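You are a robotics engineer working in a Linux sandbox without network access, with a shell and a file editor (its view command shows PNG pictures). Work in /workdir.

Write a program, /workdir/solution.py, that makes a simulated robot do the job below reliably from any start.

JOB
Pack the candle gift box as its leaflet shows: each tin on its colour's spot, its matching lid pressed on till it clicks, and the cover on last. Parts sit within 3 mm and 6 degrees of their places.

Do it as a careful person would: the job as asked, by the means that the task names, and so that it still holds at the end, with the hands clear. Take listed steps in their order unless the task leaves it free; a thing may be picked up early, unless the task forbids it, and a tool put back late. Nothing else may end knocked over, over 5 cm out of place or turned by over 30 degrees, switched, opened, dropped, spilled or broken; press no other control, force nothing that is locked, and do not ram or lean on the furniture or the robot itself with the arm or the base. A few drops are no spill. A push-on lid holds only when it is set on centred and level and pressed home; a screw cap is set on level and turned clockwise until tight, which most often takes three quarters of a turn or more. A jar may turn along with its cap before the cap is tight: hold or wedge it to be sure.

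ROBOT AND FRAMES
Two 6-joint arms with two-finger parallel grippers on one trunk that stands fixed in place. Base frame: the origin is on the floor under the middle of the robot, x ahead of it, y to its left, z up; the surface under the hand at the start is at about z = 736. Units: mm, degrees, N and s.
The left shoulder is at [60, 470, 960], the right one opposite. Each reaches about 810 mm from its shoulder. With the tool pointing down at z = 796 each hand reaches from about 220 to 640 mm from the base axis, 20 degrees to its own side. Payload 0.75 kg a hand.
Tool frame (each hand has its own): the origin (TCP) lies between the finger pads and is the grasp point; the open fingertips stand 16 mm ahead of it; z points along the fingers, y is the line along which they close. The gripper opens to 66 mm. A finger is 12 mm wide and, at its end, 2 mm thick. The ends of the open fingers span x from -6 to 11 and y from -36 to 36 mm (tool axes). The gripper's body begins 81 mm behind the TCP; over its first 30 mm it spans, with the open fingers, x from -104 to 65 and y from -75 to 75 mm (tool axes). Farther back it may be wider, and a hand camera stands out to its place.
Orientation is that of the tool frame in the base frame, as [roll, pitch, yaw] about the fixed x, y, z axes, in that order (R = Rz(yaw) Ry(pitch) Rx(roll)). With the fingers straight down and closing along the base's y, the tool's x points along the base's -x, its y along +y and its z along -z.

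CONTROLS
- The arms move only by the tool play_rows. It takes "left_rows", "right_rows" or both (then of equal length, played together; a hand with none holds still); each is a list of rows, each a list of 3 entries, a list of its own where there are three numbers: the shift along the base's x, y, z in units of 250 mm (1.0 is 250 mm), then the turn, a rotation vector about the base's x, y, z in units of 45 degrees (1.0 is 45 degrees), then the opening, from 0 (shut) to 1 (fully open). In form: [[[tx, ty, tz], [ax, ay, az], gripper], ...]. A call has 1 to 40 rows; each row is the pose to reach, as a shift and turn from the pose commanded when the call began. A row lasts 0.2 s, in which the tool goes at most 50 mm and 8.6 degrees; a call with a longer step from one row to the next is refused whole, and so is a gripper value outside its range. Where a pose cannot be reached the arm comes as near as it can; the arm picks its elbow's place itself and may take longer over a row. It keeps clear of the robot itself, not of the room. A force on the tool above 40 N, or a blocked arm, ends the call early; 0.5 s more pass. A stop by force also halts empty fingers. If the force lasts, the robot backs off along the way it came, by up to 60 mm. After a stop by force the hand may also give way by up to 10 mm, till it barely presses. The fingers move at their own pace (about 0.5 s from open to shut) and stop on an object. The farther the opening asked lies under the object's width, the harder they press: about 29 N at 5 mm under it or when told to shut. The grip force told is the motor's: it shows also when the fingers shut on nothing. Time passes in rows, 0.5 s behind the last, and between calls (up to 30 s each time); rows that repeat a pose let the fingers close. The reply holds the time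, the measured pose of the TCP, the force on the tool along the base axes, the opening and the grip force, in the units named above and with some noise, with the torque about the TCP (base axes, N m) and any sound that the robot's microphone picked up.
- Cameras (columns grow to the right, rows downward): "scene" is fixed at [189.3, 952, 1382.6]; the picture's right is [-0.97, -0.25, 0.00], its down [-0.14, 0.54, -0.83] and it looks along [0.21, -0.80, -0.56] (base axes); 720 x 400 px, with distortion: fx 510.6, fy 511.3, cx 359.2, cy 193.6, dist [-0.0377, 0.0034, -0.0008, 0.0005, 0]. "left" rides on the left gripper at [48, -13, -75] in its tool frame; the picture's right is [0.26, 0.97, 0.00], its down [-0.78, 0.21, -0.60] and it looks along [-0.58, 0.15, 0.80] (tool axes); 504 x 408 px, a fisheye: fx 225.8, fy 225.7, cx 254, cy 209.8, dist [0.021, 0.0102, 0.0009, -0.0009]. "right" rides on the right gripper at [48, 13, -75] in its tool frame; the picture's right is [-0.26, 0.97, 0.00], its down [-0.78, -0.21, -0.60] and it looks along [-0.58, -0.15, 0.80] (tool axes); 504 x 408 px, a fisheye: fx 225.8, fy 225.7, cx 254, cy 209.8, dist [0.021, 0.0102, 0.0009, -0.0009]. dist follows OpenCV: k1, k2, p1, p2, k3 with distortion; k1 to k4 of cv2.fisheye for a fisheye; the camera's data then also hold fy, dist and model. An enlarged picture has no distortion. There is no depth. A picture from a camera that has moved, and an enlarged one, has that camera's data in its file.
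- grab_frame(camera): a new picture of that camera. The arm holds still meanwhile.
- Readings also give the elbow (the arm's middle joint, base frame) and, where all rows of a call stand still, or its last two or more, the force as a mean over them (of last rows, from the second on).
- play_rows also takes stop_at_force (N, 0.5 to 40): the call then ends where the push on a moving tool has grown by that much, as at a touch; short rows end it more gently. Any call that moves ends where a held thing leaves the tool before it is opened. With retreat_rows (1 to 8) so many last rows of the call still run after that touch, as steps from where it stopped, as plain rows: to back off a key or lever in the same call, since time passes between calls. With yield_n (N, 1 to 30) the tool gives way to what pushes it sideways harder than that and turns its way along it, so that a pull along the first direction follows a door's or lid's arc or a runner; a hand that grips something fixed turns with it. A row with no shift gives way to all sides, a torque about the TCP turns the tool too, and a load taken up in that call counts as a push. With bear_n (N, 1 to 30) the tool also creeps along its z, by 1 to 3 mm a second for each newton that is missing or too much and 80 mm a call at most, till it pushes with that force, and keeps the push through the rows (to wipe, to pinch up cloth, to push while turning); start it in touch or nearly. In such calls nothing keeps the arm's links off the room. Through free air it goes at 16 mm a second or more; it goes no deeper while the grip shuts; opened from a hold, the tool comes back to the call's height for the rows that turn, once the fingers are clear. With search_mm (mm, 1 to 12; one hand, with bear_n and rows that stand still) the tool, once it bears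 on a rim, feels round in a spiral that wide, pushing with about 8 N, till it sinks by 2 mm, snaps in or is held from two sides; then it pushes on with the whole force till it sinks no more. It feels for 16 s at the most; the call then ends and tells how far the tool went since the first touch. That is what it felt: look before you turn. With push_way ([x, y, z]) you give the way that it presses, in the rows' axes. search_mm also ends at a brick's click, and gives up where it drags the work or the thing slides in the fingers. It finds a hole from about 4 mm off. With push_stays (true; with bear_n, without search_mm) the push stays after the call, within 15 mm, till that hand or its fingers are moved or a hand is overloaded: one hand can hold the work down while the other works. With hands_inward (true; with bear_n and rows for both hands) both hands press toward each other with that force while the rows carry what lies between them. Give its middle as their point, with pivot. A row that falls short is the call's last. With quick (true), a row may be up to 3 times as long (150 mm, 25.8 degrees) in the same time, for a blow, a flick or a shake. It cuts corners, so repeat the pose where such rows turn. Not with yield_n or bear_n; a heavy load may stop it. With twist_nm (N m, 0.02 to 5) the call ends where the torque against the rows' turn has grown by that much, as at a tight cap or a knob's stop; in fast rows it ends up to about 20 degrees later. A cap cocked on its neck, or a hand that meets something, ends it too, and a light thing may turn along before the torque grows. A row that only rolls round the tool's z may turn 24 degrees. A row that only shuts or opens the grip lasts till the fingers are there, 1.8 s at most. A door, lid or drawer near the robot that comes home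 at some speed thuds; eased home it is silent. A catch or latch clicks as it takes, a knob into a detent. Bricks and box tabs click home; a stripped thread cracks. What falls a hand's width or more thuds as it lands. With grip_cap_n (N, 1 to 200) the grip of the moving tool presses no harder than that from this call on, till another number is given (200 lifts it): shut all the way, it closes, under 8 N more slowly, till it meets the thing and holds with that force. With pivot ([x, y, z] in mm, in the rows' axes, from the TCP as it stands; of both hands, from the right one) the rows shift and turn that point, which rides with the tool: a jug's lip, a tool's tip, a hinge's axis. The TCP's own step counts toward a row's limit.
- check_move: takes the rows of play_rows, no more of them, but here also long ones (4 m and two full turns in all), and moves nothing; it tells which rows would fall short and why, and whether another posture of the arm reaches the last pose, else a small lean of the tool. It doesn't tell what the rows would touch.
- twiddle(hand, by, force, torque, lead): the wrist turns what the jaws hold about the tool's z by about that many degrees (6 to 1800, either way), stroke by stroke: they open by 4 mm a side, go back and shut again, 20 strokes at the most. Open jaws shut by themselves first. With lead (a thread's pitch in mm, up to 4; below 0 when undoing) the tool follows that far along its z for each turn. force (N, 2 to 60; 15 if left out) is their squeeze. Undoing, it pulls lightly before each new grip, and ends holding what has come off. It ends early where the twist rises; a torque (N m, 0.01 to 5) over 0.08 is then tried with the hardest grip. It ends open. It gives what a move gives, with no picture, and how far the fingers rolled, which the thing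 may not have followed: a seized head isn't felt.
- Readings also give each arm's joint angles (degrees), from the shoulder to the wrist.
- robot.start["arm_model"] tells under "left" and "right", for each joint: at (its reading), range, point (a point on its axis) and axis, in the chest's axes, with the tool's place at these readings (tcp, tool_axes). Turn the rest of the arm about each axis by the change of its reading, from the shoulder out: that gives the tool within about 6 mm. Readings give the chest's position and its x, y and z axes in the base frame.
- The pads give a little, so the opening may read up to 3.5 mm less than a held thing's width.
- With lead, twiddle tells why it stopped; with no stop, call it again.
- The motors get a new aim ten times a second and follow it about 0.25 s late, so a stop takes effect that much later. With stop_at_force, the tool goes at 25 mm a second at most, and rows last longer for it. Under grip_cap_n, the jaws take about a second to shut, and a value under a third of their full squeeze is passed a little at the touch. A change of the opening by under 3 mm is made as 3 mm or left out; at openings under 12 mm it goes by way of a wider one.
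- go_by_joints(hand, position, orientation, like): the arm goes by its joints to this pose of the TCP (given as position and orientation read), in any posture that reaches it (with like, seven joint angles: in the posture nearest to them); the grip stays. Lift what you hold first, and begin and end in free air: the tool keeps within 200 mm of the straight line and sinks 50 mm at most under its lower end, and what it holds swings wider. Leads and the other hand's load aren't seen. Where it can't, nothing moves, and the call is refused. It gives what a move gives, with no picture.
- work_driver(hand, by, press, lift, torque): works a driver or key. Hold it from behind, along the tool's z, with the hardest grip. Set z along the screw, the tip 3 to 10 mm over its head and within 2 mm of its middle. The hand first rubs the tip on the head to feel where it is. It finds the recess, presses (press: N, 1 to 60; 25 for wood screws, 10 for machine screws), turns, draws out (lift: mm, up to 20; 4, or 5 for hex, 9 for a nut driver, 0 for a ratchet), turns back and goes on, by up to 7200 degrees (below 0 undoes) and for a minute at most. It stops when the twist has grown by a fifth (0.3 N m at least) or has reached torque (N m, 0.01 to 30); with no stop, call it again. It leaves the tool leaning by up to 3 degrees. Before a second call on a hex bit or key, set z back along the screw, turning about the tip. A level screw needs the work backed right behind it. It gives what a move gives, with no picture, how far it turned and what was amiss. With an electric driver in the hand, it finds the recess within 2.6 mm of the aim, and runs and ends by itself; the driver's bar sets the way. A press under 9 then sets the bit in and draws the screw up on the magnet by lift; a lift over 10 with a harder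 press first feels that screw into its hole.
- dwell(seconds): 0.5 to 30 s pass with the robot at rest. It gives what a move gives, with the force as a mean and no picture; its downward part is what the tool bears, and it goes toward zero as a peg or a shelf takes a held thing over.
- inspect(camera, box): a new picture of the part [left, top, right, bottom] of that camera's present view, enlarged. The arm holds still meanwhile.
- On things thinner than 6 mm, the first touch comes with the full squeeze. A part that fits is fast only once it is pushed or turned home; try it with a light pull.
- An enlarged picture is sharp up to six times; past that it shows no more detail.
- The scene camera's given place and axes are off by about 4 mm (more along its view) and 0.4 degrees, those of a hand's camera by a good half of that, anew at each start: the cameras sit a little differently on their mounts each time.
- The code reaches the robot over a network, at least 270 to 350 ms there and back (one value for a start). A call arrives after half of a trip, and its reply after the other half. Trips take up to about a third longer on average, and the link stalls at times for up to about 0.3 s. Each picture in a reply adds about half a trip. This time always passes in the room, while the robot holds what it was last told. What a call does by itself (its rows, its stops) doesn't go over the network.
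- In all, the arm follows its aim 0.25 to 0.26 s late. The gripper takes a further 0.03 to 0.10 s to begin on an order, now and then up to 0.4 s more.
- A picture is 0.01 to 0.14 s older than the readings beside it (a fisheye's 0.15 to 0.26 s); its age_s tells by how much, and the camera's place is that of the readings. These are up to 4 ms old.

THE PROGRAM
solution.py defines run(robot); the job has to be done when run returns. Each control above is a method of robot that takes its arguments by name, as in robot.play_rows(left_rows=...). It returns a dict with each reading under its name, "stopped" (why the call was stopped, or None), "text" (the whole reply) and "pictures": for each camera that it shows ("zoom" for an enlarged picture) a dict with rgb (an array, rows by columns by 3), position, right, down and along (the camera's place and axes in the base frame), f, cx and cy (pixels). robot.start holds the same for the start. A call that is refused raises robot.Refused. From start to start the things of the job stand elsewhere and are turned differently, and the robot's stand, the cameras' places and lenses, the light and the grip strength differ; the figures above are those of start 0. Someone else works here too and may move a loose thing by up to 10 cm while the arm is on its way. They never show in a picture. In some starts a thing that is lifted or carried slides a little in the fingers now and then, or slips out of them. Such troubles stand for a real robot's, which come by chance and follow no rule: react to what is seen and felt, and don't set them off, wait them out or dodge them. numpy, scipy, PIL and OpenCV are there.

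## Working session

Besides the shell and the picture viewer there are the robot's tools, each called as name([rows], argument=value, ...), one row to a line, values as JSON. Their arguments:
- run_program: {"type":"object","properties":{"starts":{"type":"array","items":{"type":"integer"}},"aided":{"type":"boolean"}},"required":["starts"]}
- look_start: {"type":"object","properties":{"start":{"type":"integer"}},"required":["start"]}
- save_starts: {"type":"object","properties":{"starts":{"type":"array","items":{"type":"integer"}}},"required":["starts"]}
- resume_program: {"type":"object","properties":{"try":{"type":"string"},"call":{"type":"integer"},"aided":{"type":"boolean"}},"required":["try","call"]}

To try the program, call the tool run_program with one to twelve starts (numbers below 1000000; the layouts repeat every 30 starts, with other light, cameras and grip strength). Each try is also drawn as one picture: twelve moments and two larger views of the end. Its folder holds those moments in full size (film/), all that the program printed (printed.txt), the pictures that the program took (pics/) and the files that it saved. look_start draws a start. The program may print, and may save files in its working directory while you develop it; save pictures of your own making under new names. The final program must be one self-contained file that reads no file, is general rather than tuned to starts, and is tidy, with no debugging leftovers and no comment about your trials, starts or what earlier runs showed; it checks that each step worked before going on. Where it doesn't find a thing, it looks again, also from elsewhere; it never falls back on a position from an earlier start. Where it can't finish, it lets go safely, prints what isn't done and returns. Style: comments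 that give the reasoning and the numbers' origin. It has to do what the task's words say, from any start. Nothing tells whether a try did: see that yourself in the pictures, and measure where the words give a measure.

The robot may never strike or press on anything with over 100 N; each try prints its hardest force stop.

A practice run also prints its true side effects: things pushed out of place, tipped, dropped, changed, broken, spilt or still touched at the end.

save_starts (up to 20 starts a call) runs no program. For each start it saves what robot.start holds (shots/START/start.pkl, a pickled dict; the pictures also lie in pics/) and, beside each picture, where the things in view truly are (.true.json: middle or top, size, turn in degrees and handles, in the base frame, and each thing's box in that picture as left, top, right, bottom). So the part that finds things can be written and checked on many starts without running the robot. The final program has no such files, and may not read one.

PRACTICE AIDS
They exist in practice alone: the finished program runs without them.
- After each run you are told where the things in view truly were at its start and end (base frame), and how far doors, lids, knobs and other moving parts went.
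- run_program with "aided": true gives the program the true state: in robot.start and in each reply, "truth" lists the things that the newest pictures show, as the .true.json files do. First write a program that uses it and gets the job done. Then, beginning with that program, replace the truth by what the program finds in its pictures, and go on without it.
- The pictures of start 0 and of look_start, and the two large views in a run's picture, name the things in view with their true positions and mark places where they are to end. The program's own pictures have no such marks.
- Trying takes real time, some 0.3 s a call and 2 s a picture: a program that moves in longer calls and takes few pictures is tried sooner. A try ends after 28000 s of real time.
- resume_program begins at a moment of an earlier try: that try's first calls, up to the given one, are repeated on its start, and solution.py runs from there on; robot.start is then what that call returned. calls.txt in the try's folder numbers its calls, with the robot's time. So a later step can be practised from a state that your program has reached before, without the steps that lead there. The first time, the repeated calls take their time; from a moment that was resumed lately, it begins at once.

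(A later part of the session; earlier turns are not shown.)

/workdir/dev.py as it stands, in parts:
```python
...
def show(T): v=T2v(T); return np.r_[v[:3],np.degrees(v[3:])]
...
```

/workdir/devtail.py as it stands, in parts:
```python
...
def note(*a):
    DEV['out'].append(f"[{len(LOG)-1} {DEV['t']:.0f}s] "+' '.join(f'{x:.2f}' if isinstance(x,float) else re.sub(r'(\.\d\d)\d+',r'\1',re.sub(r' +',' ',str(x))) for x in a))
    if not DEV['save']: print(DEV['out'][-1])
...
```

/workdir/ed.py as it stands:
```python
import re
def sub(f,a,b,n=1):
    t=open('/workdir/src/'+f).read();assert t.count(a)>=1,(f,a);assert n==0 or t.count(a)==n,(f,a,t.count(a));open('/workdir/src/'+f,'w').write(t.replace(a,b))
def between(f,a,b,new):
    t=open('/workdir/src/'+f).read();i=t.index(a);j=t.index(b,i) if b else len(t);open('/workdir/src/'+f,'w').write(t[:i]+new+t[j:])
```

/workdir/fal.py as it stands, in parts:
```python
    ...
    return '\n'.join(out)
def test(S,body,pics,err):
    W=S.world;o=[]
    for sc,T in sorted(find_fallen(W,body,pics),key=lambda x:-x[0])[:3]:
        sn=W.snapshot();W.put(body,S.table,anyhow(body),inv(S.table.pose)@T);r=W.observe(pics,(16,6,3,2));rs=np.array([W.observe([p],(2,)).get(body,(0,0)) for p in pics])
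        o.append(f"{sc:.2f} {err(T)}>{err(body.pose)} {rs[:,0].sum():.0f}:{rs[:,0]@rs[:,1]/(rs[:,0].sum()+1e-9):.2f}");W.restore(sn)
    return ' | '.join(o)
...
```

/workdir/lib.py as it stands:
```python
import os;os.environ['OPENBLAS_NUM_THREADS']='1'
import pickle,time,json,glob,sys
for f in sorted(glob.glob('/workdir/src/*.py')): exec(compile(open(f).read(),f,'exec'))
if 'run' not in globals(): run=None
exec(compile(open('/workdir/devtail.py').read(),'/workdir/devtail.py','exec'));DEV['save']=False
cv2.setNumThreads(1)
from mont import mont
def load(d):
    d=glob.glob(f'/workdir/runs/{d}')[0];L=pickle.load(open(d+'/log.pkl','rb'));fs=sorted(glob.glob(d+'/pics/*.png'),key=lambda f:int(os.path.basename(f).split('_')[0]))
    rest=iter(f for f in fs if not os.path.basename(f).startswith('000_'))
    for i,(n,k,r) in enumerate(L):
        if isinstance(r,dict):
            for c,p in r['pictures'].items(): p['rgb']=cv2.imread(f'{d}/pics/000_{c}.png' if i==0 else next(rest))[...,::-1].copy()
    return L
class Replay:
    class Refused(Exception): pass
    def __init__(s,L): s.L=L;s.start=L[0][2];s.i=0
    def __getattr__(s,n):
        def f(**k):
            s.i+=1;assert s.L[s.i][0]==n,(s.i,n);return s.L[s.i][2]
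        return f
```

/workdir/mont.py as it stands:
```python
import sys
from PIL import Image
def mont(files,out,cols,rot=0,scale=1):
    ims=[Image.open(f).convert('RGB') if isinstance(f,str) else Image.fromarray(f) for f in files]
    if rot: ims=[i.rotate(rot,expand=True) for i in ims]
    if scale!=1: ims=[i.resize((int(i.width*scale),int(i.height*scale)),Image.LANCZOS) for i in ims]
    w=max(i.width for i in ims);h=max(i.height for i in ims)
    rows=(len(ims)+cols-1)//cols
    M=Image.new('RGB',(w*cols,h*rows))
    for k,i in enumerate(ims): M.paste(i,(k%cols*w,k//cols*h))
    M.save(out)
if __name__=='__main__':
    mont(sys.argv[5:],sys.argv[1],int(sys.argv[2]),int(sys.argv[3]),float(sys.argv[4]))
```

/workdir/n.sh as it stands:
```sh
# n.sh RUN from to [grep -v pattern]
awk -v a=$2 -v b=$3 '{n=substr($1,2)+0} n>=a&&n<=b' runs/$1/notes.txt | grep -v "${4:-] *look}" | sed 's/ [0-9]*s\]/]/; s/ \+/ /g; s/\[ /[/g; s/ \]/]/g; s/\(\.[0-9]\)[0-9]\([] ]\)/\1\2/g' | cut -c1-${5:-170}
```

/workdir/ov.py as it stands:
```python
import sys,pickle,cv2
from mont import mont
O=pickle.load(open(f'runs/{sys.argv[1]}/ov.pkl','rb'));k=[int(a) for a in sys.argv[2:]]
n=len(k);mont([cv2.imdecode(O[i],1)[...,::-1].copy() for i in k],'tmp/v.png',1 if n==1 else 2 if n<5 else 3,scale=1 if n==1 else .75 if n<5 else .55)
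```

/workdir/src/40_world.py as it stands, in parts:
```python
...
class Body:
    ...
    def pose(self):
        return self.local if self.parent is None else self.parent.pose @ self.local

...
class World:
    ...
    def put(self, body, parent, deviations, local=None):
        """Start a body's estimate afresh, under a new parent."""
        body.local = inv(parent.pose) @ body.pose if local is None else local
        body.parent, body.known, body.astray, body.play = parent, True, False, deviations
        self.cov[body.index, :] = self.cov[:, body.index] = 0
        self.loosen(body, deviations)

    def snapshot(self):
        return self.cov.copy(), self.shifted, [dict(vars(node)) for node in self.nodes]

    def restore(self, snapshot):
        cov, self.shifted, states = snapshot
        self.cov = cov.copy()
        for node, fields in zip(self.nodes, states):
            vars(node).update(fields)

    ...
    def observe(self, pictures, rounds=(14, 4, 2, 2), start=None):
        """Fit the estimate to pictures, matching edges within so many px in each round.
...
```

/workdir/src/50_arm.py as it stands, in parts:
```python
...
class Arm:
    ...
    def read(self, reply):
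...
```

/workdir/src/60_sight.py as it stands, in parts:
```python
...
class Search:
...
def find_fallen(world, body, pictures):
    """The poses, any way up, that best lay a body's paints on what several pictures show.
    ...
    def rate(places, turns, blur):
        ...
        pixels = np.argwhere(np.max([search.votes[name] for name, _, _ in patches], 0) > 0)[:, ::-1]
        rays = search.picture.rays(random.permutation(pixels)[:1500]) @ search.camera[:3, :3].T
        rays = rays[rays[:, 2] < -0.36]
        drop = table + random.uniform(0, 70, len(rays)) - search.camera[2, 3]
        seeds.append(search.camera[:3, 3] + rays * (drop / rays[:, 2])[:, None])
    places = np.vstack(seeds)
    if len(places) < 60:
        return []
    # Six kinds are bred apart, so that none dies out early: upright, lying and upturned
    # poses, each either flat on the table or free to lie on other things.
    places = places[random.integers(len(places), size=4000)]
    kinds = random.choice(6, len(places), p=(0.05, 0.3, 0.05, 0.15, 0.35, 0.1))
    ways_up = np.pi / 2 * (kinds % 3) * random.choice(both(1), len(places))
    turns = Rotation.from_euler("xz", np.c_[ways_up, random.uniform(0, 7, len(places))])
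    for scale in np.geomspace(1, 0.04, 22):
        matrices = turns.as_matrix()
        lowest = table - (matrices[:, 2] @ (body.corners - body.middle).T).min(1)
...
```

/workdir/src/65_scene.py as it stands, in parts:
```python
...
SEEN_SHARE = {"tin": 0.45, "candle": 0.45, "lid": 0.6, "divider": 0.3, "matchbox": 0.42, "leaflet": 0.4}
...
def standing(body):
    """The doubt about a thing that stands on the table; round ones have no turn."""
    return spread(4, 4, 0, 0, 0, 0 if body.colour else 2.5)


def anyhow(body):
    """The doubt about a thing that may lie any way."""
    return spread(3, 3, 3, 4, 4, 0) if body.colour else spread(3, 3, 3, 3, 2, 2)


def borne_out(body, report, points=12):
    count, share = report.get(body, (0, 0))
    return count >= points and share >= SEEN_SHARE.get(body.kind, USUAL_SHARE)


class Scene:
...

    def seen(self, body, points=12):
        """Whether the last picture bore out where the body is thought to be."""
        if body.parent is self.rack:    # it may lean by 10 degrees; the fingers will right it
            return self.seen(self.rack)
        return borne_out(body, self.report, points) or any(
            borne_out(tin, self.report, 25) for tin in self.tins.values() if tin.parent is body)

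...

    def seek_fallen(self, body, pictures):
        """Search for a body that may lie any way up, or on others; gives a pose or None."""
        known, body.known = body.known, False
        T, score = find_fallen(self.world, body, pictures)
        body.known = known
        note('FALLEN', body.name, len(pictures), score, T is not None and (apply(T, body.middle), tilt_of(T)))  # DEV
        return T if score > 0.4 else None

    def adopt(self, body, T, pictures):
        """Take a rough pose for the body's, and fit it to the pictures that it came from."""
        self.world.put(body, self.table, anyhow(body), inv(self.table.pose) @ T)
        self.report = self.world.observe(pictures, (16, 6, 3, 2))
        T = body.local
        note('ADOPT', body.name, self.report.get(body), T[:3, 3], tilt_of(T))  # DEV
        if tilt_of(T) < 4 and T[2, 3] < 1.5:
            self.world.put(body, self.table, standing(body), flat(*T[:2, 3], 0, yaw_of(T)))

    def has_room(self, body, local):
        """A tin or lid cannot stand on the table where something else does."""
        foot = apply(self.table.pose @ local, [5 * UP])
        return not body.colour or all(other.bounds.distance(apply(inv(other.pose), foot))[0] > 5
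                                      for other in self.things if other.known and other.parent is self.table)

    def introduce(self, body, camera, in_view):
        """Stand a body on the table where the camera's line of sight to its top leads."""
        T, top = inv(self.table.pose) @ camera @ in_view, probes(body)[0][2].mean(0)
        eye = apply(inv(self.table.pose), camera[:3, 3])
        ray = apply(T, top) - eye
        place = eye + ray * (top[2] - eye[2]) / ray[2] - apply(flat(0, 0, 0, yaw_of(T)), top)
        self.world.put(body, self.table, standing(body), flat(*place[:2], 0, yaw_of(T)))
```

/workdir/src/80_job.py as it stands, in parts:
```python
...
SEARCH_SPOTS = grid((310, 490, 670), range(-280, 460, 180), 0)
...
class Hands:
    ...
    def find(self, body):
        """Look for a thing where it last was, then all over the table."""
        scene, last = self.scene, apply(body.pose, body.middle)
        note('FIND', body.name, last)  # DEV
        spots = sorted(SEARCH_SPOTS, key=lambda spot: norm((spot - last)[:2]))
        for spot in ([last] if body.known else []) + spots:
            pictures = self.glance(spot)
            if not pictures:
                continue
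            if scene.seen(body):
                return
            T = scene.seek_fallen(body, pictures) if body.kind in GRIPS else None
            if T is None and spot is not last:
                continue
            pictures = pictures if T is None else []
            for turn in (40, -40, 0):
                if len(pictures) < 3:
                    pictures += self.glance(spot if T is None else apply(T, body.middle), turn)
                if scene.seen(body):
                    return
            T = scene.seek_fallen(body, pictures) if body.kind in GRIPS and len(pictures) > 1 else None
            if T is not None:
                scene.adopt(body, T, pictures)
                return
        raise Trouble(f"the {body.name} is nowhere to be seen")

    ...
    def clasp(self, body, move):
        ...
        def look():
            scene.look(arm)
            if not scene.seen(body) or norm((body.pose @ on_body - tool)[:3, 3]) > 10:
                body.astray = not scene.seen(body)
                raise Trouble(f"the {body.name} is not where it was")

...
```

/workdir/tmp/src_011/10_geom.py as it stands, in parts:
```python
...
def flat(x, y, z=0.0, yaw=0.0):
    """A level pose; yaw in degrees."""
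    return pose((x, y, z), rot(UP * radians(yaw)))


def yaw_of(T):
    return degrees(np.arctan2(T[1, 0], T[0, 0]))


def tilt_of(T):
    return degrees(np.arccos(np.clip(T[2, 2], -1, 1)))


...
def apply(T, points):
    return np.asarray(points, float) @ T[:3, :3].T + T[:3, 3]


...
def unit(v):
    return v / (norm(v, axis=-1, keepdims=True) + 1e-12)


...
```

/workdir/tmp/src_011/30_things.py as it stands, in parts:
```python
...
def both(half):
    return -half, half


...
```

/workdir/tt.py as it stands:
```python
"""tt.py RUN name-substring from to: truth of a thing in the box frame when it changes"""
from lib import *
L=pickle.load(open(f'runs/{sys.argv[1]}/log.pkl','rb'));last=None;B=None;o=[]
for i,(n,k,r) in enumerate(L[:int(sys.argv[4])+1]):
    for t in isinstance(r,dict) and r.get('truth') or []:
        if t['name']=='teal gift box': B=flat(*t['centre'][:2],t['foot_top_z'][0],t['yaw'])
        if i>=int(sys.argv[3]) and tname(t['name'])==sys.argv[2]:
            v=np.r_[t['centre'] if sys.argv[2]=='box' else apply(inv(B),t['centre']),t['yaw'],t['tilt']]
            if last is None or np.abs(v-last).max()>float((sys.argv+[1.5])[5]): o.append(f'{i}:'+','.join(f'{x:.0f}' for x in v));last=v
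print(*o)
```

```bash
cd /workdir && python - <<'E'
from ed import *
between('60_sight.py','    # Six kinds are bred',None,'''    # The first poses rest on a face. Half of them stay flat on the table, the others are
    # free to lie on other things.
    places = places[random.integers(len(places), size=4000)]
    grounded = random.random(len(places)) < 0.5
    turns = Rotation.from_euler("xz", np.c_[random.integers(0, 4, len(places)) * np.pi / 2,
                                            random.uniform(0, 7, len(places))])
    directions = unit(np.vstack([np.eye(3), -np.eye(3), list(itertools.product(both(1), repeat=3))]))
    for scale in np.geomspace(1, 0.04, 22):
        matrices = turns.as_matrix()
        lowest = table - (matrices[:, 2] @ (body.corners - body.middle).T).min(1)
        places[:, 2] = np.where(grounded, lowest, np.maximum(places[:, 2], lowest))
        score, area = rate(places, matrices, 0.7 + 3 * scale)
        # Poses that point different ways are bred apart, so that none dies out early.
        order = np.argsort(-score)
        breeds = (2 * (matrices[:, :, 2] @ directions.T).argmax(1) + grounded)[order]
        best = [order[breeds == breed][:4] for breed in np.unique(breeds)]
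        result = [(score[i] / (area[i] + 1e-12), pose(places[i], matrices[i]) @ pose(-body.middle))
                  for i, *_ in best]
        kept = np.concatenate(best)
        parents = np.tile(kept, 12)
        noise = random.normal(size=(len(parents), 6)) * scale * np.repeat(np.linspace(0, 1, 12), len(kept))[:, None]
        places, grounded = places[parents] + 16 * noise[:, :3], grounded[parents]
        noise[grounded, 3:5] = 0
        turns = Rotation.from_rotvec(0.4 * noise[:, 3:]) * turns[parents]
    return sorted(result, key=lambda each: -each[0])
''')
between('65_scene.py','    def seek_fallen','    def has_room','''    def seek_fallen(self, body, pictures):
        """Search for a body that may lie any way up, or on others; gives a pose or None.

        Its paints propose poses, and its edges decide: a wrong pose finds a quarter of them.
        """
        world, now = self.world, self.world.snapshot()
        body.known = False
        best = (0.33, None)
        for score, T in find_fallen(world, body, pictures)[:10]:
            if score > 0.15 and best[0] < 0.6:
                world.put(body, self.table, anyhow(body), inv(self.table.pose) @ T)
                world.observe(pictures, (16, 6, 3, 2))
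                counts, shares = np.transpose([world.observe([p], (2,)).get(body, (0, 0)) for p in pictures])
                best = max(best, (counts @ shares / (counts.sum() + 20), body.pose), key=lambda each: each[0])
                world.restore(now)
        world.restore(now)
        note('FALLEN', body.name, len(pictures), best[0], best[1] is not None and (apply(best[1], body.middle), tilt_of(best[1])))  # DEV
        return best[1]

    def adopt(self, body, T, pictures):
        """Take a pose for the body's, and fit it to the pictures that it came from."""
        self.world.put(body, self.table, anyhow(body), inv(self.table.pose) @ T)
        self.report = self.world.observe(pictures, (6, 3, 2))
        T = body.local
        note('ADOPT', body.name, self.report.get(body), T[:3, 3], tilt_of(T))  # DEV
        if tilt_of(T) < 4 and T[2, 3] < 1.5:
            self.world.put(body, self.table, standing(body), flat(*T[:2, 3], 0, yaw_of(T)))

''')
t=open('fal.py').read();i=t.index('def test');j=t.index('ONE=len')
open('fal.py','w').write(t[:i]+'''def test(S,body,pics,err):
    T=S.seek_fallen(body,pics);return DEV['out'][-1].split()[6]+' '+('-' if T is None else err(T))
'''+t[j:])
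E
python fal.py '017_*'; python fal.py '017_*' 1 | grep -v "0.33 -"
```

```text
start14 blu 182 tilt 98: 0.60 1/99 7s
start14 pin 373 tilt 180: 0.51 1/178 10s
start14 pin 411 tilt 180: 0.48 1/178 13s
start14 pin 449 tilt 180: 0.51 1/179 9s
start15 gre 239 tilt 0: 0.74 1/1 6s
start15 pin 332 tilt 19: 0.72 1/19 7s
start15 pur 399 tilt 90: 0.69 1/90 6s
start15 pur 413 tilt 90: 0.65 1/90 6s
start18 gre 294 tilt 39: 0.64 1/39 7s
start18 pur 521 tilt 90: 0.60 1/90 20s
start18 pur 541 tilt 90: 0.69 0/90 6s
start19 gre 208 tilt 90: 0.33 - 19s
start19 gre 221 tilt 90: 0.46 12/89 16s
start19 gre 232 tilt 90: 0.58 2/91 18s
start14 blu 176 tilt 98: 0.47 15/80 10s
start14 blu 188 tilt 98: 0.45 3/99 9s
start14 pin 369 tilt 180: 0.33 4/93 8s
start14 pin 379 tilt 180: 0.36 2/177 8s
start14 pin 381 tilt 180: 0.40 7/171 6s
start14 pin 385 tilt 180: 0.35 16/165 7s
start14 pin 391 tilt 180: 0.56 11/177 7s
start15 pin 326 tilt 19: 0.60 1/19 10s
start15 pur 393 tilt 90: 0.59 2/89 5s
start15 pur 407 tilt 90: 0.69 2/90 2s
start18 gre 288 tilt 39: 0.62 2/39 4s
start18 pur 525 tilt 90: 0.62 11/91 4s
start18 pur 534 tilt 90: 0.58 1/90 3s
start19 gre 215 tilt 90: 0.51 14/88 5s
start19 gre 238 tilt 90: 0.57 2/92 6s
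start19 gre 248 tilt 90: 0.48 12/90 4s
start19 gre 256 tilt 90: 0.49 12/89 4s
```

```bash
cd /workdir && python - <<'E'
from ed import *
sub('65_scene.py','''def borne_out(body, report, points=12):
    count, share = report.get(body, (0, 0))
    return count >= points and share >= SEEN_SHARE''','''def borne_out(body, report, points=12, rigour=1.0):
    count, share = report.get(body, (0, 0))
    return count >= points and share >= rigour * SEEN_SHARE''')
sub('65_scene.py','def seen(self, body, points=12):','def seen(self, body, rigour=1.0):')
sub('65_scene.py','return self.seen(self.rack)','return self.seen(self.rack, rigour)')
sub('65_scene.py','borne_out(body, self.report, points) or','borne_out(body, self.report, 12, rigour) or')
sub('80_job.py','''            if not scene.seen(body) or norm((body.pose @ on_body - tool)[:3, 3]) > 10:''','''            # From close by, the hand shades and mirrors in the thing, so fewer edges show.
            if not scene.seen(body, rigour=0.7) or norm((body.pose @ on_body - tool)[:3, 3]) > 10:''')
sub('80_job.py','''        spots = sorted(SEARCH_SPOTS, key=lambda spot: norm((spot - last)[:2]))
''','''        # Far from the kit there may be a wall or other people's things.
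        kit = [*self.planner.ground, *(b.pose[:2, 3] for b in scene.things if b.known and b is not scene.leaflet)]
        spots = [spot for spot in SEARCH_SPOTS if not kit or norm(kit - spot[:2], axis=1).min() < 130]
        spots.sort(key=lambda spot: norm((spot - last)[:2]))
''')
E
python build.py
```

```text
(no output)
```

run_program(starts=[44,45,48,49,32,34,39,35], aided=true)

```text
start 44: the program ran to its end; ended at 1481 s after 765 calls; force stops 0; side effects: none; picture: runs/018_start44/film.png
truly, at the start (base frame, mm): teal gift box middle [470.0, 218.0, 759.0], turned -84.0 degrees; long divider middle [339.0, 445.0, 761.0], turned -75.0 degrees; short divider middle [305.0, 436.0, 761.0], turned -75.0 degrees; short divider middle [270.0, 427.0, 761.0], turned -75.0 degrees; purple candle tin middle [586.0, -29.0, 763.0], turned -126.0 degrees; pink candle tin middle [410.0, -133.0, 763.0], turned -111.0 degrees; yellow candle tin middle [582.0, -116.0, 763.0], turned -75.0 degrees; green candle tin middle [490.0, -38.0, 763.0], turned -72.0 degrees; blue candle tin middle [501.0, 53.0, 763.0], turned -58.0 degrees; orange candle tin middle [500.0, -121.0, 763.0], turned -38.0 degrees; long matchbox middle [324.0, 234.0, 763.0], turned -55.0 degrees; teal box cover middle [446.0, 475.0, 771.0], turned -83.0 degrees; purple tin lid middle [300.0, 16.0, 749.0], turned -75.0 degrees; pink tin lid middle [404.0, -39.0, 749.0], turned -75.0 degrees; yellow tin lid middle [325.0, -146.0, 749.0], turned -89.0 degrees; green tin lid middle [334.0, 100.0, 749.0], turned -81.0 degrees
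truly, at the end (base frame, mm): teal gift box middle [470.0, 217.0, 759.0], turned -85.0 degrees; teal box cover middle [468.0, 216.0, 786.0], turned -85.0 degrees; divider rack middle [303.0, 436.0, 749.0], turned -75.0 degrees; red tip plug middle [342.0, -370.0, 753.0], turned -83.0 degrees; mould tube middle [333.0, -291.0, 777.0], turned -83.0 degrees; brass wing nut middle [343.0, -509.0, 753.0], turned -71.0 degrees; red tip plug middle [420.0, -361.0, 753.0], turned -83.0 degrees; mould tube middle [411.0, -282.0, 777.0], turned -83.0 degrees; yellow candle middle [243.0, 670.0, 802.0], turned -83.0 degrees; blue candle middle [197.0, 664.0, 802.0], turned -83.0 degrees; mould stand middle [441.0, -568.0, 799.0], turned -83.0 degrees; red tip plug middle [497.0, -352.0, 753.0], turned -83.0 degrees; mould tube middle [488.0, -273.0, 777.0], turned -83.0 degrees; red candle middle [151.0, 659.0, 802.0], turned -83.0 degrees; green candle middle [106.0, 654.0, 802.0], turned -83.0 degrees; candle rack middle [195.0, 692.0, 752.0], turned -83.0 degrees
Setback: stopped in row 4 (left hand): the held thing left the tool
Setback: the fingers did not close well on the pink tin
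Setback: the pink tin is not where it was
Setback: stopped in row 12 (left hand): the held thing left the tool
Setback: the left arm cannot reach [478. 127. 797.]
The gift box is packed.
TRUE 15 [('cover', (2.2, 0)), ('orange tin', (1.9, 0)), ('pink lid', (1.7, 0))] tilt 0
{'BLOCKED': 1, 'CENTRE': 0, 'FIND': 7, 'REFIT': 5, 'DRAW': 0}

start 45: the program ran to its end; ended at 1325 s after 697 calls; force stops 0; side effects: none; picture: runs/018_start45/film.png
truly, at the start (base frame, mm): teal gift box middle [429.0, 200.0, 760.0], turned -89.0 degrees; long divider middle [331.0, 433.0, 762.0], turned -84.0 degrees; short divider middle [295.0, 429.0, 762.0], turned -84.0 degrees; short divider middle [259.0, 425.0, 762.0], turned -84.0 degrees; purple candle tin middle [579.0, -45.0, 764.0], turned -126.0 degrees; pink candle tin middle [416.0, -138.0, 764.0], turned -107.0 degrees; yellow candle tin middle [586.0, -136.0, 764.0], turned -92.0 degrees; green candle tin middle [495.0, -50.0, 764.0], turned -75.0 degrees; blue candle tin middle [511.0, 44.0, 764.0], turned -49.0 degrees; orange candle tin middle [501.0, -134.0, 764.0], turned -41.0 degrees; long matchbox middle [321.0, 248.0, 764.0], turned -84.0 degrees; teal box cover middle [472.0, 448.0, 772.0], turned -85.0 degrees; purple tin lid middle [331.0, 31.0, 750.0], turned -89.0 degrees; pink tin lid middle [409.0, -53.0, 750.0], turned -88.0 degrees; yellow tin lid middle [338.0, -143.0, 750.0], turned -92.0 degrees; green tin lid middle [288.0, 143.0, 750.0], turned -86.0 degrees
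truly, at the end (base frame, mm): teal gift box middle [431.0, 200.0, 760.0], turned -90.0 degrees; teal box cover middle [431.0, 199.0, 787.0], turned -89.0 degrees; divider rack middle [293.0, 429.0, 750.0], turned -83.0 degrees; red tip plug middle [331.0, -374.0, 754.0], turned -86.0 degrees; mould tube middle [326.0, -295.0, 778.0], turned -86.0 degrees; brass wing nut middle [325.0, -513.0, 754.0], turned -74.0 degrees; red tip plug middle [409.0, -369.0, 754.0], turned -86.0 degrees; mould tube middle [404.0, -290.0, 778.0], turned -86.0 degrees; yellow candle middle [284.0, 669.0, 803.0], turned -86.0 degrees; blue candle middle [238.0, 666.0, 803.0], turned -86.0 degrees; mould stand middle [419.0, -577.0, 800.0], turned -86.0 degrees; red tip plug middle [486.0, -364.0, 754.0], turned -86.0 degrees; mould tube middle [481.0, -285.0, 778.0], turned -86.0 degrees; candle rack middle [237.0, 694.0, 753.0], turned -86.0 degrees; red tip plug middle [564.0, -359.0, 754.0], turned -86.0 degrees; mould tube middle [559.0, -280.0, 778.0], turned -86.0 degrees
Setback: the orange tin is not where it was
Setback: stopped in row 5 (left hand): the held thing left the tool
Setback: the pink tin has slipped out
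The gift box is packed.
TRUE 16 [('purple tin', (1.2, 0)), ('yellow tin', (1.2, 0)), ('purple lid', (1.2, 0))] tilt 0
{'BLOCKED': 0, 'CENTRE': 0, 'FIND': 4, 'REFIT': 2, 'DRAW': 0}

start 48: the program ran to its end; ended at 1252 s after 670 calls; force stops 0; side effects: none; picture: runs/018_start48/film.png
truly, at the start (base frame, mm): teal gift box middle [510.0, 138.0, 766.0], turned -103.0 degrees; long divider middle [448.0, 389.0, 769.0], turned -97.0 degrees; short divider middle [413.0, 394.0, 769.0], turned -97.0 degrees; short divider middle [377.0, 398.0, 769.0], turned -97.0 degrees; purple candle tin middle [631.0, -150.0, 770.0], turned -114.0 degrees; pink candle tin middle [389.0, -203.0, 770.0], turned -119.0 degrees; yellow candle tin middle [556.0, -219.0, 770.0], turned -102.0 degrees; green candle tin middle [490.0, -122.0, 770.0], turned -95.0 degrees; blue candle tin middle [507.0, -38.0, 770.0], turned -64.0 degrees; orange candle tin middle [472.0, -211.0, 770.0], turned -51.0 degrees; long matchbox middle [331.0, 172.0, 771.0], turned -74.0 degrees; teal box cover middle [546.0, 383.0, 778.0], turned -96.0 degrees; purple tin lid middle [329.0, -21.0, 757.0], turned -120.0 degrees; pink tin lid middle [418.0, -121.0, 757.0], turned -93.0 degrees; yellow tin lid middle [298.0, -197.0, 757.0], turned -109.0 degrees; green tin lid middle [333.0, 64.0, 757.0], turned -100.0 degrees
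truly, at the end (base frame, mm): teal gift box middle [511.0, 139.0, 766.0], turned -103.0 degrees; teal box cover middle [510.0, 138.0, 793.0], turned -103.0 degrees; mould tube middle [273.0, -342.0, 785.0], turned -96.0 degrees; mould tube middle [351.0, -350.0, 785.0], turned -96.0 degrees; red tip plug middle [265.0, -420.0, 761.0], turned -96.0 degrees; red tip plug middle [343.0, -428.0, 761.0], turned -96.0 degrees; mould tube middle [428.0, -357.0, 785.0], turned -96.0 degrees; divider rack middle [408.0, 394.0, 756.0], turned -96.0 degrees; red tip plug middle [421.0, -436.0, 761.0], turned -96.0 degrees; red candle middle [297.0, 626.0, 810.0], turned -96.0 degrees; blue candle middle [343.0, 621.0, 810.0], turned -96.0 degrees; brass wing nut middle [237.0, -556.0, 760.0], turned -84.0 degrees; green candle middle [251.0, 630.0, 810.0], turned -96.0 degrees; yellow candle middle [388.0, 616.0, 810.0], turned -96.0 degrees; mould tube middle [506.0, -365.0, 785.0], turned -96.0 degrees; red tip plug middle [498.0, -444.0, 761.0], turned -96.0 degrees
Setback: the green tin is not where it was
The gift box is packed.
TRUE 15 [('pink tin', (1.9, 0)), ('cover', (1.7, 0)), ('pink lid', (1.6, 0))] tilt 0
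{'BLOCKED': 0, 'CENTRE': 0, 'FIND': 5, 'REFIT': 2, 'DRAW': 0}

start 49: the program ran to its end; ended at 1344 s after 704 calls; force stops 0; side effects: none; picture: runs/018_start49/film.png
truly, at the start (base frame, mm): teal gift box middle [500.0, 192.0, 752.0], turned -90.0 degrees; long divider middle [374.0, 394.0, 754.0], turned -100.0 degrees; short divider middle [339.0, 401.0, 754.0], turned -100.0 degrees; short divider middle [304.0, 407.0, 754.0], turned -100.0 degrees; purple candle tin middle [575.0, -90.0, 756.0], turned -134.0 degrees; pink candle tin middle [402.0, -174.0, 756.0], turned -113.0 degrees; yellow candle tin middle [585.0, -172.0, 756.0], turned -94.0 degrees; green candle tin middle [486.0, -90.0, 756.0], turned -79.0 degrees; blue candle tin middle [487.0, 15.0, 756.0], turned -43.0 degrees; orange candle tin middle [486.0, -174.0, 756.0], turned -45.0 degrees; long matchbox middle [370.0, 185.0, 756.0], turned -81.0 degrees; teal box cover middle [497.0, 424.0, 764.0], turned -90.0 degrees; purple tin lid middle [314.0, 3.0, 742.0], turned -94.0 degrees; pink tin lid middle [402.0, -95.0, 742.0], turned -88.0 degrees; yellow tin lid middle [304.0, -183.0, 742.0], turned -94.0 degrees; green tin lid middle [341.0, 83.0, 742.0], turned -80.0 degrees
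truly, at the end (base frame, mm): teal gift box middle [501.0, 192.0, 752.0], turned -90.0 degrees; long divider middle [501.0, 206.0, 752.0], turned -90.0 degrees; short divider middle [502.0, 175.0, 752.0], turned 0.0 degrees; short divider middle [501.0, 236.0, 752.0], turned 0.0 degrees; purple candle tin middle [531.0, 267.0, 759.0], turned -89.0 degrees; pink candle tin middle [529.0, 206.0, 759.0], turned -82.0 degrees; yellow candle tin middle [531.0, 146.0, 759.0], turned -34.0 degrees; green candle tin middle [470.0, 266.0, 759.0], turned -63.0 degrees; blue candle tin middle [471.0, 206.0, 759.0], turned -28.0 degrees; orange candle tin middle [470.0, 145.0, 759.0], turned -15.0 degrees; long matchbox middle [500.0, 101.0, 759.0], turned -1.0 degrees; teal box cover middle [497.0, 424.0, 764.0], turned -90.0 degrees; purple tin lid middle [531.0, 267.0, 775.0], turned -79.0 degrees; pink tin lid middle [529.0, 206.0, 775.0], turned -57.0 degrees; yellow tin lid middle [531.0, 146.0, 775.0], turned -34.0 degrees; green tin lid middle [470.0, 266.0, 775.0], turned -50.0 degrees
Not done: cover
TRUE 15 [('cover', (232.5, 0)), ('pink tin', (2.3, 0)), ('pink lid', (2.3, 0))] tilt 0
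{'BLOCKED': 1, 'CENTRE': 0, 'FIND': 11, 'REFIT': 1, 'DRAW': 0}

start 32: the program ran to its end; ended at 1201 s after 637 calls; force stops 0; side effects: none; picture: runs/018_start32/film.png
truly, at the start (base frame, mm): teal gift box middle [459.0, 147.0, 764.0], turned -94.0 degrees; long divider middle [371.0, 426.0, 767.0], turned -90.0 degrees; short divider middle [335.0, 426.0, 767.0], turned -90.0 degrees; short divider middle [299.0, 426.0, 767.0], turned -90.0 degrees; purple candle tin middle [552.0, -107.0, 769.0], turned -132.0 degrees; pink candle tin middle [378.0, -186.0, 769.0], turned -118.0 degrees; yellow candle tin middle [648.0, -174.0, 769.0], turned -73.0 degrees; green candle tin middle [468.0, -105.0, 769.0], turned -81.0 degrees; blue candle tin middle [489.0, -20.0, 769.0], turned -52.0 degrees; orange candle tin middle [472.0, -192.0, 769.0], turned -39.0 degrees; long matchbox middle [335.0, 194.0, 769.0], turned -98.0 degrees; teal box cover middle [484.0, 402.0, 776.0], turned -86.0 degrees; purple tin lid middle [295.0, -10.0, 755.0], turned -89.0 degrees; pink tin lid middle [372.0, -88.0, 755.0], turned -89.0 degrees; yellow tin lid middle [289.0, -187.0, 755.0], turned -94.0 degrees; green tin lid middle [284.0, 91.0, 755.0], turned -100.0 degrees
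truly, at the end (base frame, mm): teal gift box middle [459.0, 148.0, 764.0], turned -94.0 degrees; teal box cover middle [458.0, 147.0, 791.0], turned -94.0 degrees; mould tube middle [277.0, -334.0, 783.0], turned -92.0 degrees; red tip plug middle [275.0, -413.0, 759.0], turned -92.0 degrees; mould tube middle [355.0, -336.0, 783.0], turned -92.0 degrees; red tip plug middle [353.0, -415.0, 759.0], turned -92.0 degrees; divider rack middle [334.0, 426.0, 754.0], turned -90.0 degrees; mould tube middle [433.0, -338.0, 783.0], turned -92.0 degrees; brass wing nut middle [256.0, -550.0, 758.0], turned -80.0 degrees; red tip plug middle [431.0, -417.0, 759.0], turned -92.0 degrees; blue candle middle [277.0, 631.0, 808.0], turned -92.0 degrees; yellow candle middle [322.0, 630.0, 808.0], turned -92.0 degrees; red candle middle [231.0, 633.0, 808.0], turned -92.0 degrees; green candle middle [185.0, 634.0, 808.0], turned -92.0 degrees; mould stand middle [344.0, -623.0, 804.0], turned -92.0 degrees; mould tube middle [511.0, -340.0, 783.0], turned -92.0 degrees
The gift box is packed.
TRUE 16 [('blue lid', (176.6, 0)), ('cover', (1.7, 0)), ('matchbox', (1.4, 0))] tilt 0
{'BLOCKED': 0, 'CENTRE': 1, 'FIND': 0, 'REFIT': 2, 'DRAW': 0}

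start 34: the program ran to its end; ended at 1388 s after 746 calls; force stops 0; side effects: none; picture: runs/018_start34/film.png
truly, at the start (base frame, mm): teal gift box middle [442.0, 198.0, 766.0], turned -102.0 degrees; long divider middle [331.0, 451.0, 768.0], turned -87.0 degrees; short divider middle [295.0, 449.0, 768.0], turned -87.0 degrees; short divider middle [259.0, 447.0, 768.0], turned -87.0 degrees; purple candle tin middle [567.0, -62.0, 770.0], turned -128.0 degrees; pink candle tin middle [402.0, -151.0, 770.0], turned -111.0 degrees; yellow candle tin middle [596.0, -144.0, 770.0], turned -88.0 degrees; green candle tin middle [483.0, -65.0, 770.0], turned -77.0 degrees; blue candle tin middle [504.0, 24.0, 770.0], turned -57.0 degrees; orange candle tin middle [517.0, -153.0, 770.0], turned -39.0 degrees; long matchbox middle [310.0, 265.0, 770.0], turned -100.0 degrees; teal box cover middle [478.0, 448.0, 778.0], turned -90.0 degrees; purple tin lid middle [301.0, 19.0, 756.0], turned -106.0 degrees; pink tin lid middle [396.0, -64.0, 756.0], turned -93.0 degrees; yellow tin lid middle [303.0, -144.0, 756.0], turned -81.0 degrees; green tin lid middle [291.0, 109.0, 756.0], turned -100.0 degrees
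truly, at the end (base frame, mm): teal gift box middle [439.0, 200.0, 766.0], turned -102.0 degrees; teal box cover middle [439.0, 199.0, 793.0], turned -102.0 degrees; red tip plug middle [309.0, -384.0, 760.0], turned -88.0 degrees; divider rack middle [297.0, 449.0, 756.0], turned -87.0 degrees; mould tube middle [306.0, -305.0, 784.0], turned -88.0 degrees; brass wing nut middle [299.0, -522.0, 760.0], turned -76.0 degrees; red tip plug middle [387.0, -381.0, 760.0], turned -88.0 degrees; mould tube middle [384.0, -302.0, 784.0], turned -88.0 degrees; yellow candle middle [292.0, 660.0, 809.0], turned -88.0 degrees; red tip plug middle [465.0, -378.0, 760.0], turned -88.0 degrees; mould tube middle [462.0, -299.0, 784.0], turned -88.0 degrees; mould stand middle [391.0, -589.0, 806.0], turned -88.0 degrees; candle rack middle [246.0, 687.0, 759.0], turned -88.0 degrees; red tip plug middle [543.0, -376.0, 760.0], turned -88.0 degrees; mould tube middle [540.0, -297.0, 784.0], turned -88.0 degrees; pouring plate middle [516.0, -585.0, 766.0], turned -88.0 degrees
Setback: the green lid does not sit right
The gift box is packed.
TRUE 15 [('pink tin', (1.4, 0)), ('pink lid', (1.4, 0)), ('yellow tin', (1.3, 0))] tilt 0
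{'BLOCKED': 0, 'CENTRE': 1, 'FIND': 6, 'REFIT': 1, 'DRAW': 0}

start 39: the program ran to its end; ended at 1418 s after 731 calls; force stops 0; side effects: none; picture: runs/018_start39/film.png
truly, at the start (base frame, mm): teal gift box middle [455.0, 134.0, 756.0], turned -89.0 degrees; long divider middle [429.0, 381.0, 759.0], turned -89.0 degrees; short divider middle [393.0, 380.0, 759.0], turned -89.0 degrees; short divider middle [357.0, 379.0, 759.0], turned -89.0 degrees; purple candle tin middle [575.0, -120.0, 760.0], turned -133.0 degrees; pink candle tin middle [400.0, -189.0, 760.0], turned -110.0 degrees; yellow candle tin middle [599.0, -210.0, 760.0], turned -110.0 degrees; green candle tin middle [480.0, -110.0, 760.0], turned -90.0 degrees; blue candle tin middle [505.0, -31.0, 760.0], turned -61.0 degrees; orange candle tin middle [508.0, -204.0, 760.0], turned -49.0 degrees; long matchbox middle [356.0, 193.0, 761.0], turned -84.0 degrees; teal box cover middle [531.0, 397.0, 768.0], turned -93.0 degrees; purple tin lid middle [324.0, -27.0, 747.0], turned -80.0 degrees; pink tin lid middle [396.0, -99.0, 747.0], turned -89.0 degrees; yellow tin lid middle [293.0, -185.0, 747.0], turned -98.0 degrees; green tin lid middle [305.0, 84.0, 747.0], turned -96.0 degrees
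truly, at the end (base frame, mm): teal gift box middle [455.0, 134.0, 756.0], turned -89.0 degrees; teal box cover middle [455.0, 134.0, 783.0], turned -89.0 degrees; mould tube middle [295.0, -341.0, 775.0], turned -93.0 degrees; red tip plug middle [291.0, -420.0, 751.0], turned -93.0 degrees; mould tube middle [373.0, -344.0, 775.0], turned -93.0 degrees; red tip plug middle [369.0, -423.0, 751.0], turned -93.0 degrees; divider rack middle [391.0, 380.0, 746.0], turned -88.0 degrees; brass wing nut middle [270.0, -557.0, 750.0], turned -81.0 degrees; mould tube middle [451.0, -348.0, 775.0], turned -93.0 degrees; red tip plug middle [447.0, -427.0, 751.0], turned -93.0 degrees; mould stand middle [356.0, -631.0, 796.0], turned -93.0 degrees; mould tube middle [529.0, -352.0, 775.0], turned -93.0 degrees; red tip plug middle [525.0, -431.0, 751.0], turned -93.0 degrees; pouring plate middle [481.0, -637.0, 756.0], turned -93.0 degrees; plate rest middle [481.0, -637.0, 746.0], turned -93.0 degrees; mould leaflet middle [659.0, -646.0, 872.0], turned -93.0 degrees
The gift box is packed.
TRUE 15 [('pink tin', (1.4, 0)), ('yellow tin', (1.4, 0)), ('green tin', (1.2, 0))] tilt 0
{'BLOCKED': 1, 'CENTRE': 1, 'FIND': 1, 'REFIT': 5, 'DRAW': 0}

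start 35: the program ran to its end; ended at 1400 s after 747 calls; force stops 0; side effects: none; picture: runs/018_start35/film.png
truly, at the start (base frame, mm): teal gift box middle [539.0, 166.0, 756.0], turned -89.0 degrees; long divider middle [403.0, 417.0, 758.0], turned -88.0 degrees; short divider middle [367.0, 415.0, 758.0], turned -88.0 degrees; short divider middle [331.0, 413.0, 758.0], turned -88.0 degrees; purple candle tin middle [619.0, -80.0, 760.0], turned -130.0 degrees; pink candle tin middle [434.0, -167.0, 760.0], turned -112.0 degrees; yellow candle tin middle [626.0, -171.0, 760.0], turned -81.0 degrees; green candle tin middle [520.0, -86.0, 760.0], turned -80.0 degrees; blue candle tin middle [519.0, -6.0, 760.0], turned -65.0 degrees; orange candle tin middle [523.0, -175.0, 760.0], turned -43.0 degrees; long matchbox middle [373.0, 210.0, 760.0], turned -88.0 degrees; teal box cover middle [519.0, 414.0, 768.0], turned -95.0 degrees; purple tin lid middle [332.0, -9.0, 746.0], turned -87.0 degrees; pink tin lid middle [434.0, -81.0, 746.0], turned -87.0 degrees; yellow tin lid middle [341.0, -171.0, 746.0], turned -95.0 degrees; green tin lid middle [349.0, 84.0, 746.0], turned -61.0 degrees
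truly, at the end (base frame, mm): teal gift box middle [541.0, 165.0, 756.0], turned -89.0 degrees; teal box cover middle [541.0, 165.0, 783.0], turned -89.0 degrees; mould tube middle [333.0, -318.0, 774.0], turned -91.0 degrees; red tip plug middle [332.0, -397.0, 750.0], turned -91.0 degrees; divider rack middle [364.0, 415.0, 746.0], turned -87.0 degrees; brass wing nut middle [316.0, -535.0, 750.0], turned -79.0 degrees; mould tube middle [411.0, -319.0, 774.0], turned -91.0 degrees; red tip plug middle [410.0, -398.0, 750.0], turned -91.0 degrees; mould tube middle [489.0, -320.0, 774.0], turned -91.0 degrees; red tip plug middle [488.0, -399.0, 750.0], turned -91.0 degrees; mould stand middle [405.0, -606.0, 796.0], turned -91.0 degrees; mould tube middle [567.0, -321.0, 774.0], turned -91.0 degrees; red tip plug middle [566.0, -400.0, 750.0], turned -91.0 degrees; pouring plate middle [530.0, -607.0, 756.0], turned -91.0 degrees; plate rest middle [530.0, -607.0, 745.0], turned -91.0 degrees
The gift box is packed.
TRUE 16 [('blue lid', (196.2, 0)), ('short divider0', (1.1, 0)), ('pink tin', (1.0, 0))] tilt 0
{'BLOCKED': 0, 'CENTRE': 1, 'FIND': 1, 'REFIT': 1, 'DRAW': 0}
```

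```bash
cd /workdir && bash n.sh 018_start49 686 704 'settle' 170 | sed 's/jump.*missed/missed/'; grep -n TROUBLE runs/018_start{44,45,34}/notes.txt | cut -c6-110; python ov.py 018_start49 $(grep " look " runs/018_start49/notes.txt | tail -2 | sed 's/^\[\([0-9]*\).*/\1/')
```

```text
[687] look left 0.2s missed []
[689] look left 0.2s missed []
[691] look left 0.4s missed [('matchbox', 46, 0.33)]
[691] FIND matchbox [501.2 100.8 758.9]
[693] look left 0.2s missed []
[695] look left 0.2s missed []
[697] look left 0.4s missed [('matchbox', 44, 0.28)]
[697] FIND matchbox [501.3 100.7 758.9]
[699] look left 0.2s missed []
[701] look left 0.2s missed []
[703] look left 0.4s missed [('matchbox', 44, 0.29)]
018_start44/notes.txt:163:[153 321s] TROUBLE stopped in row 4 (left hand): the held thing left the tool
018_start44/notes.txt:324:[299 597s] TROUBLE the fingers did not close well on the pink tin
018_start44/notes.txt:329:[303 603s] TROUBLE the pink tin is not where it was
018_start44/notes.txt:736:[662 1283s] TROUBLE stopped in row 12 (left hand): the held thing left the tool
018_start44/notes.txt:762:[685 1332s] TROUBLE the left arm cannot reach [478. 127. 797.]
018_start45/notes.txt:128:[117 237s] TROUBLE the orange tin is not where it was
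018_start45/notes.txt:222:[205 405s] TROUBLE stopped in row 5 (left hand): the held thing left the tool
018_start45/notes.txt:314:[290 566s] TROUBLE the pink tin has slipped out
018_start34/notes.txt:572:[526 979s] TROUBLE the green lid does not sit right
```

View /workdir/tmp/v.png

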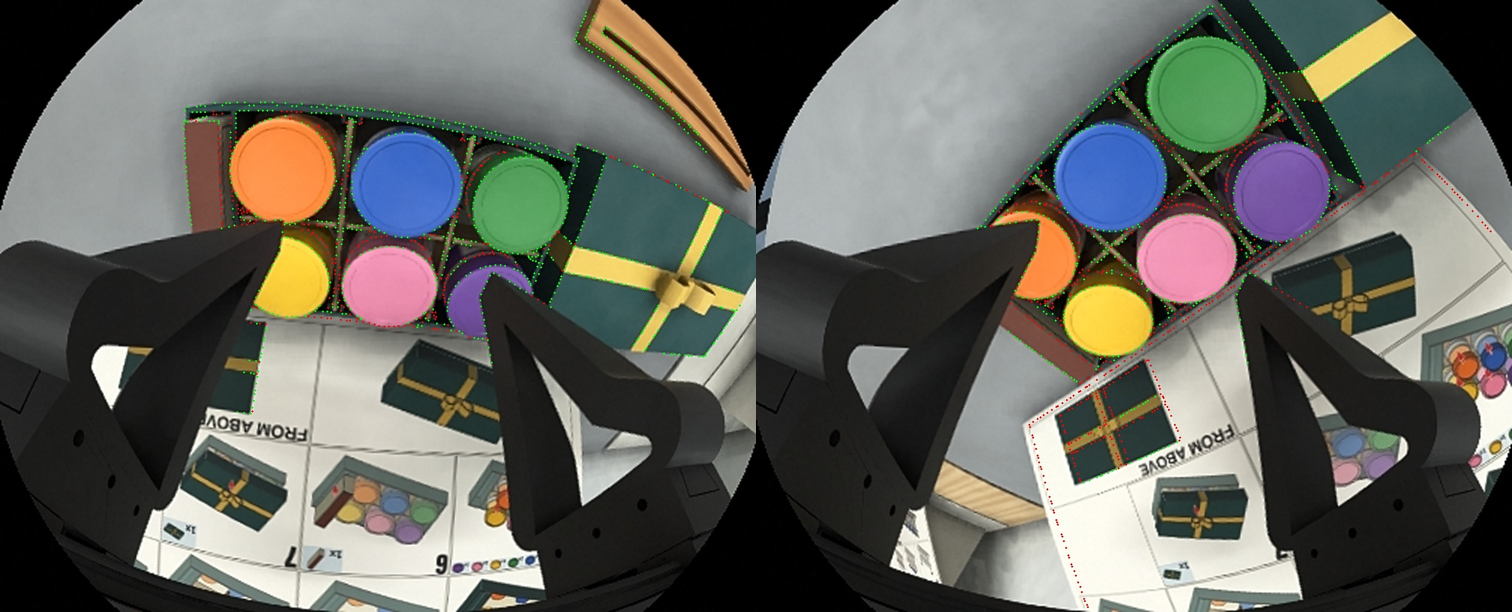

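```bash
cd /workdir && F='s/jump.*missed/missed/'; bash n.sh 018_start44 292 304 'XX' 150 | sed "$F"; python tt.py 018_start44 "pink tin" 280 312 2; echo; bash n.sh 018_start44 660 712 'settle\|look' 150 | sed "$F"; python tt.py 018_start44 "cover" 655 770 4; echo;  bash n.sh 018_start45 286 294 'settle' 150 | sed "$F"; python tt.py 018_start45 "pink tin" 280 300 2
```

```text
[292] settle 1 [-2.8 -0.2 -1.1 0.4 0.1 -0.1]
[293] settle 2 [0.2 0.6 -2.2 0.1 -0.3 -0.1]
[294] settle 0 [0.3 0.4 -4.5 0.1 -0.1 -0.0]
[295] settle 1 [1.4 -0.6 2.5 -0.3 0.1 0.0]
[296] settle 2 [-0.4 -2.5 0.2 -0.3 0.1 -0.1]
[297] settle 3 [-1.5 -0.4 -1.3 0.2 -0.0 0.1]
[298] settle 4 [1.3 -2.6 4.6 -0.5 -0.1 0.1]
[299] gripped pink tin 0.0 [0.9 -2.5 4.3 -0.5 0. 0.1] [-2.8 3.6 0.7]
[299] TROUBLE the fingers did not close well on the pink tin
[301] PLAN pink tin 3.1 ('left', 34, 'box', array([498.32, 234.0]), 0)
[301] MOVE pink tin
[303] FOUND [('pink tin', (89, 0.80))]
[303] look left 0.5s missed []
[303] TROUBLE the pink tin is not where it was
[303] PLAN pink tin 3.4 ('right', 0, 'table', array([370., -100.]), 0)
[303] MOVE pink tin
280:343,-90,21,-111,0 299:371,-78,21,-119,0

[662] TROUBLE stopped in row 12 (left hand): the held thing left the tool
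[664] FIND matchbox [448.1 148.8 833.8]
[667] FOUND [('matchbox', (61, 0.42))]
[667] FIND orange tin [443.8 166.7 767.6]
[669] REFIT 2 [('matchbox', (74, 0.06), (80, 0.58))]
[669] PLAN matchbox 1.4 ('left', 0, 'box', array([477.53, 127.2]), 0)
[669] MOVE matchbox
[671] REFIT 2 [('matchbox', (82, 0.10), (75, 0.56))]
[677] gripped matchbox 19.5 [1.3 -0.8 2.3 0.0 0.1 -0.0] [-2.1 1.7 2.1]
[681] peer (158, 0.02) (390, 0.82) off [-0.4 2.5 48.9 -0.3 -0.8 -0.]
[682] own (92, 0.47) (140, 0.71) off [-1.6 3.2 49.7 1.7 -1.1 -0.2] slid [-0.6 0.7 -1.5 -1.3 -1.2 0.0] 19.5 [-3.7 2.2 0.]
[684] peer (169, 0.00) (290, 0.85) off [-1.2 1.5 33.9 0.6 0.4 0.5]
[685] REFIT 4 [('matchbox', (90, 0.38), (62, 0.67))]
[685] own (62, 0.67) (162, 0.71) off [11.7 1.5 62.3 1.6 -29.3 0.6] slid [-13.0 0.3 -29.7 -2.0 -30.9 -0.0] 19.5 [-5. 3.6 0.9]
[685] TROUBLE the left arm cannot reach [478. 127. 797.]
[689] own (47, 0.17) None off [-0.1 -2.1 24.3 -0.1 -0.9 -0.3] slid [-1.0 0.2 0.3 -0.0 -0.6 0.2] 19.3 [-4. 4.6 0.7]
[691] own (49, 0.19) None off [2.1 -2.2 10.8 -0.6 -0.7 0.1] slid [-0.9 0.3 0.3 0.0 -1.1 0.2] 19.3 [0. -0.1 0.8]
[693] down -1.5 short 1.9 [-0.9 0.3 1.5]
[694] own (49, 0.18) None off [0.9 -0.4 1.0 -0.3 -0.3 -0.2] slid [-0.4 0.3 0.3 -0.0 -1.4 0.4] 19.3 [-0.9 0.3 1.5]
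[698] own (121, 0.74) None off [0.4 -0.9 0. 0. 0. 0.1] slid None 65.9 [5.3 -5.7 -2.2]
[698] gauge (105, 0.74) [-0.2 -0.0 0.6 -0. 0.0 -0.]
[698] placed matchbox [1.0 0. 0.1]
[698] FIND pink tin [496.4 233.4 767.7]
[700] PLAN matchbox 1.9 ('left', 0, 'box', array([477.54, 126.9]), 0)
[700] MOVE matchbox
[707] gripped matchbox 19.3 [0.3 0.8 1.1 -0.1 0.0 0.0] [-0.2 -0.1 0.9]
[711] peer (172, 0.52) (386, 0.83) off [3.9 0.2 50.9 -0.3 -0.5 0.6]
[712] own (88, 0.94) (179, 0.74) off [3.1 -0.6 50.9 -0.8 -0.4 0.6] slid [0.1 -0.2 -0.2 0.5 0.0 -0.1] 19.3 [-0.9 -0.3 1.]
655:-259,-1,29,-83,0 744:-258,-3,55,-83,0 746:5,-5,93,-84,1 749:1,-1,83,-85,0 752:-0,-1,78,-84,1 753:2,-4,66,-84,0 755:1,-2,51,-85,1 756:1,-2,45,-85,1

[286] look right 0.1s missed []
[289] gripped pink tin 46.5 [0.3 1.5 1.8 0.2 -0.3 -0.3] [-1.1 1.2 5.1]
[290] TROUBLE the pink tin has slipped out
[291] FIND pink tin [419.7 -145.1 785.9]
[293] look right 0.3s missed []
[293] PLAN pink tin 2.8 ('right', 20, 'table', array([330., 90.]), 0)
[293] MOVE pink tin
280:338,-15,21,-107,0 290:342,-15,21,-108,0 300:343,-16,44,-109,0
```

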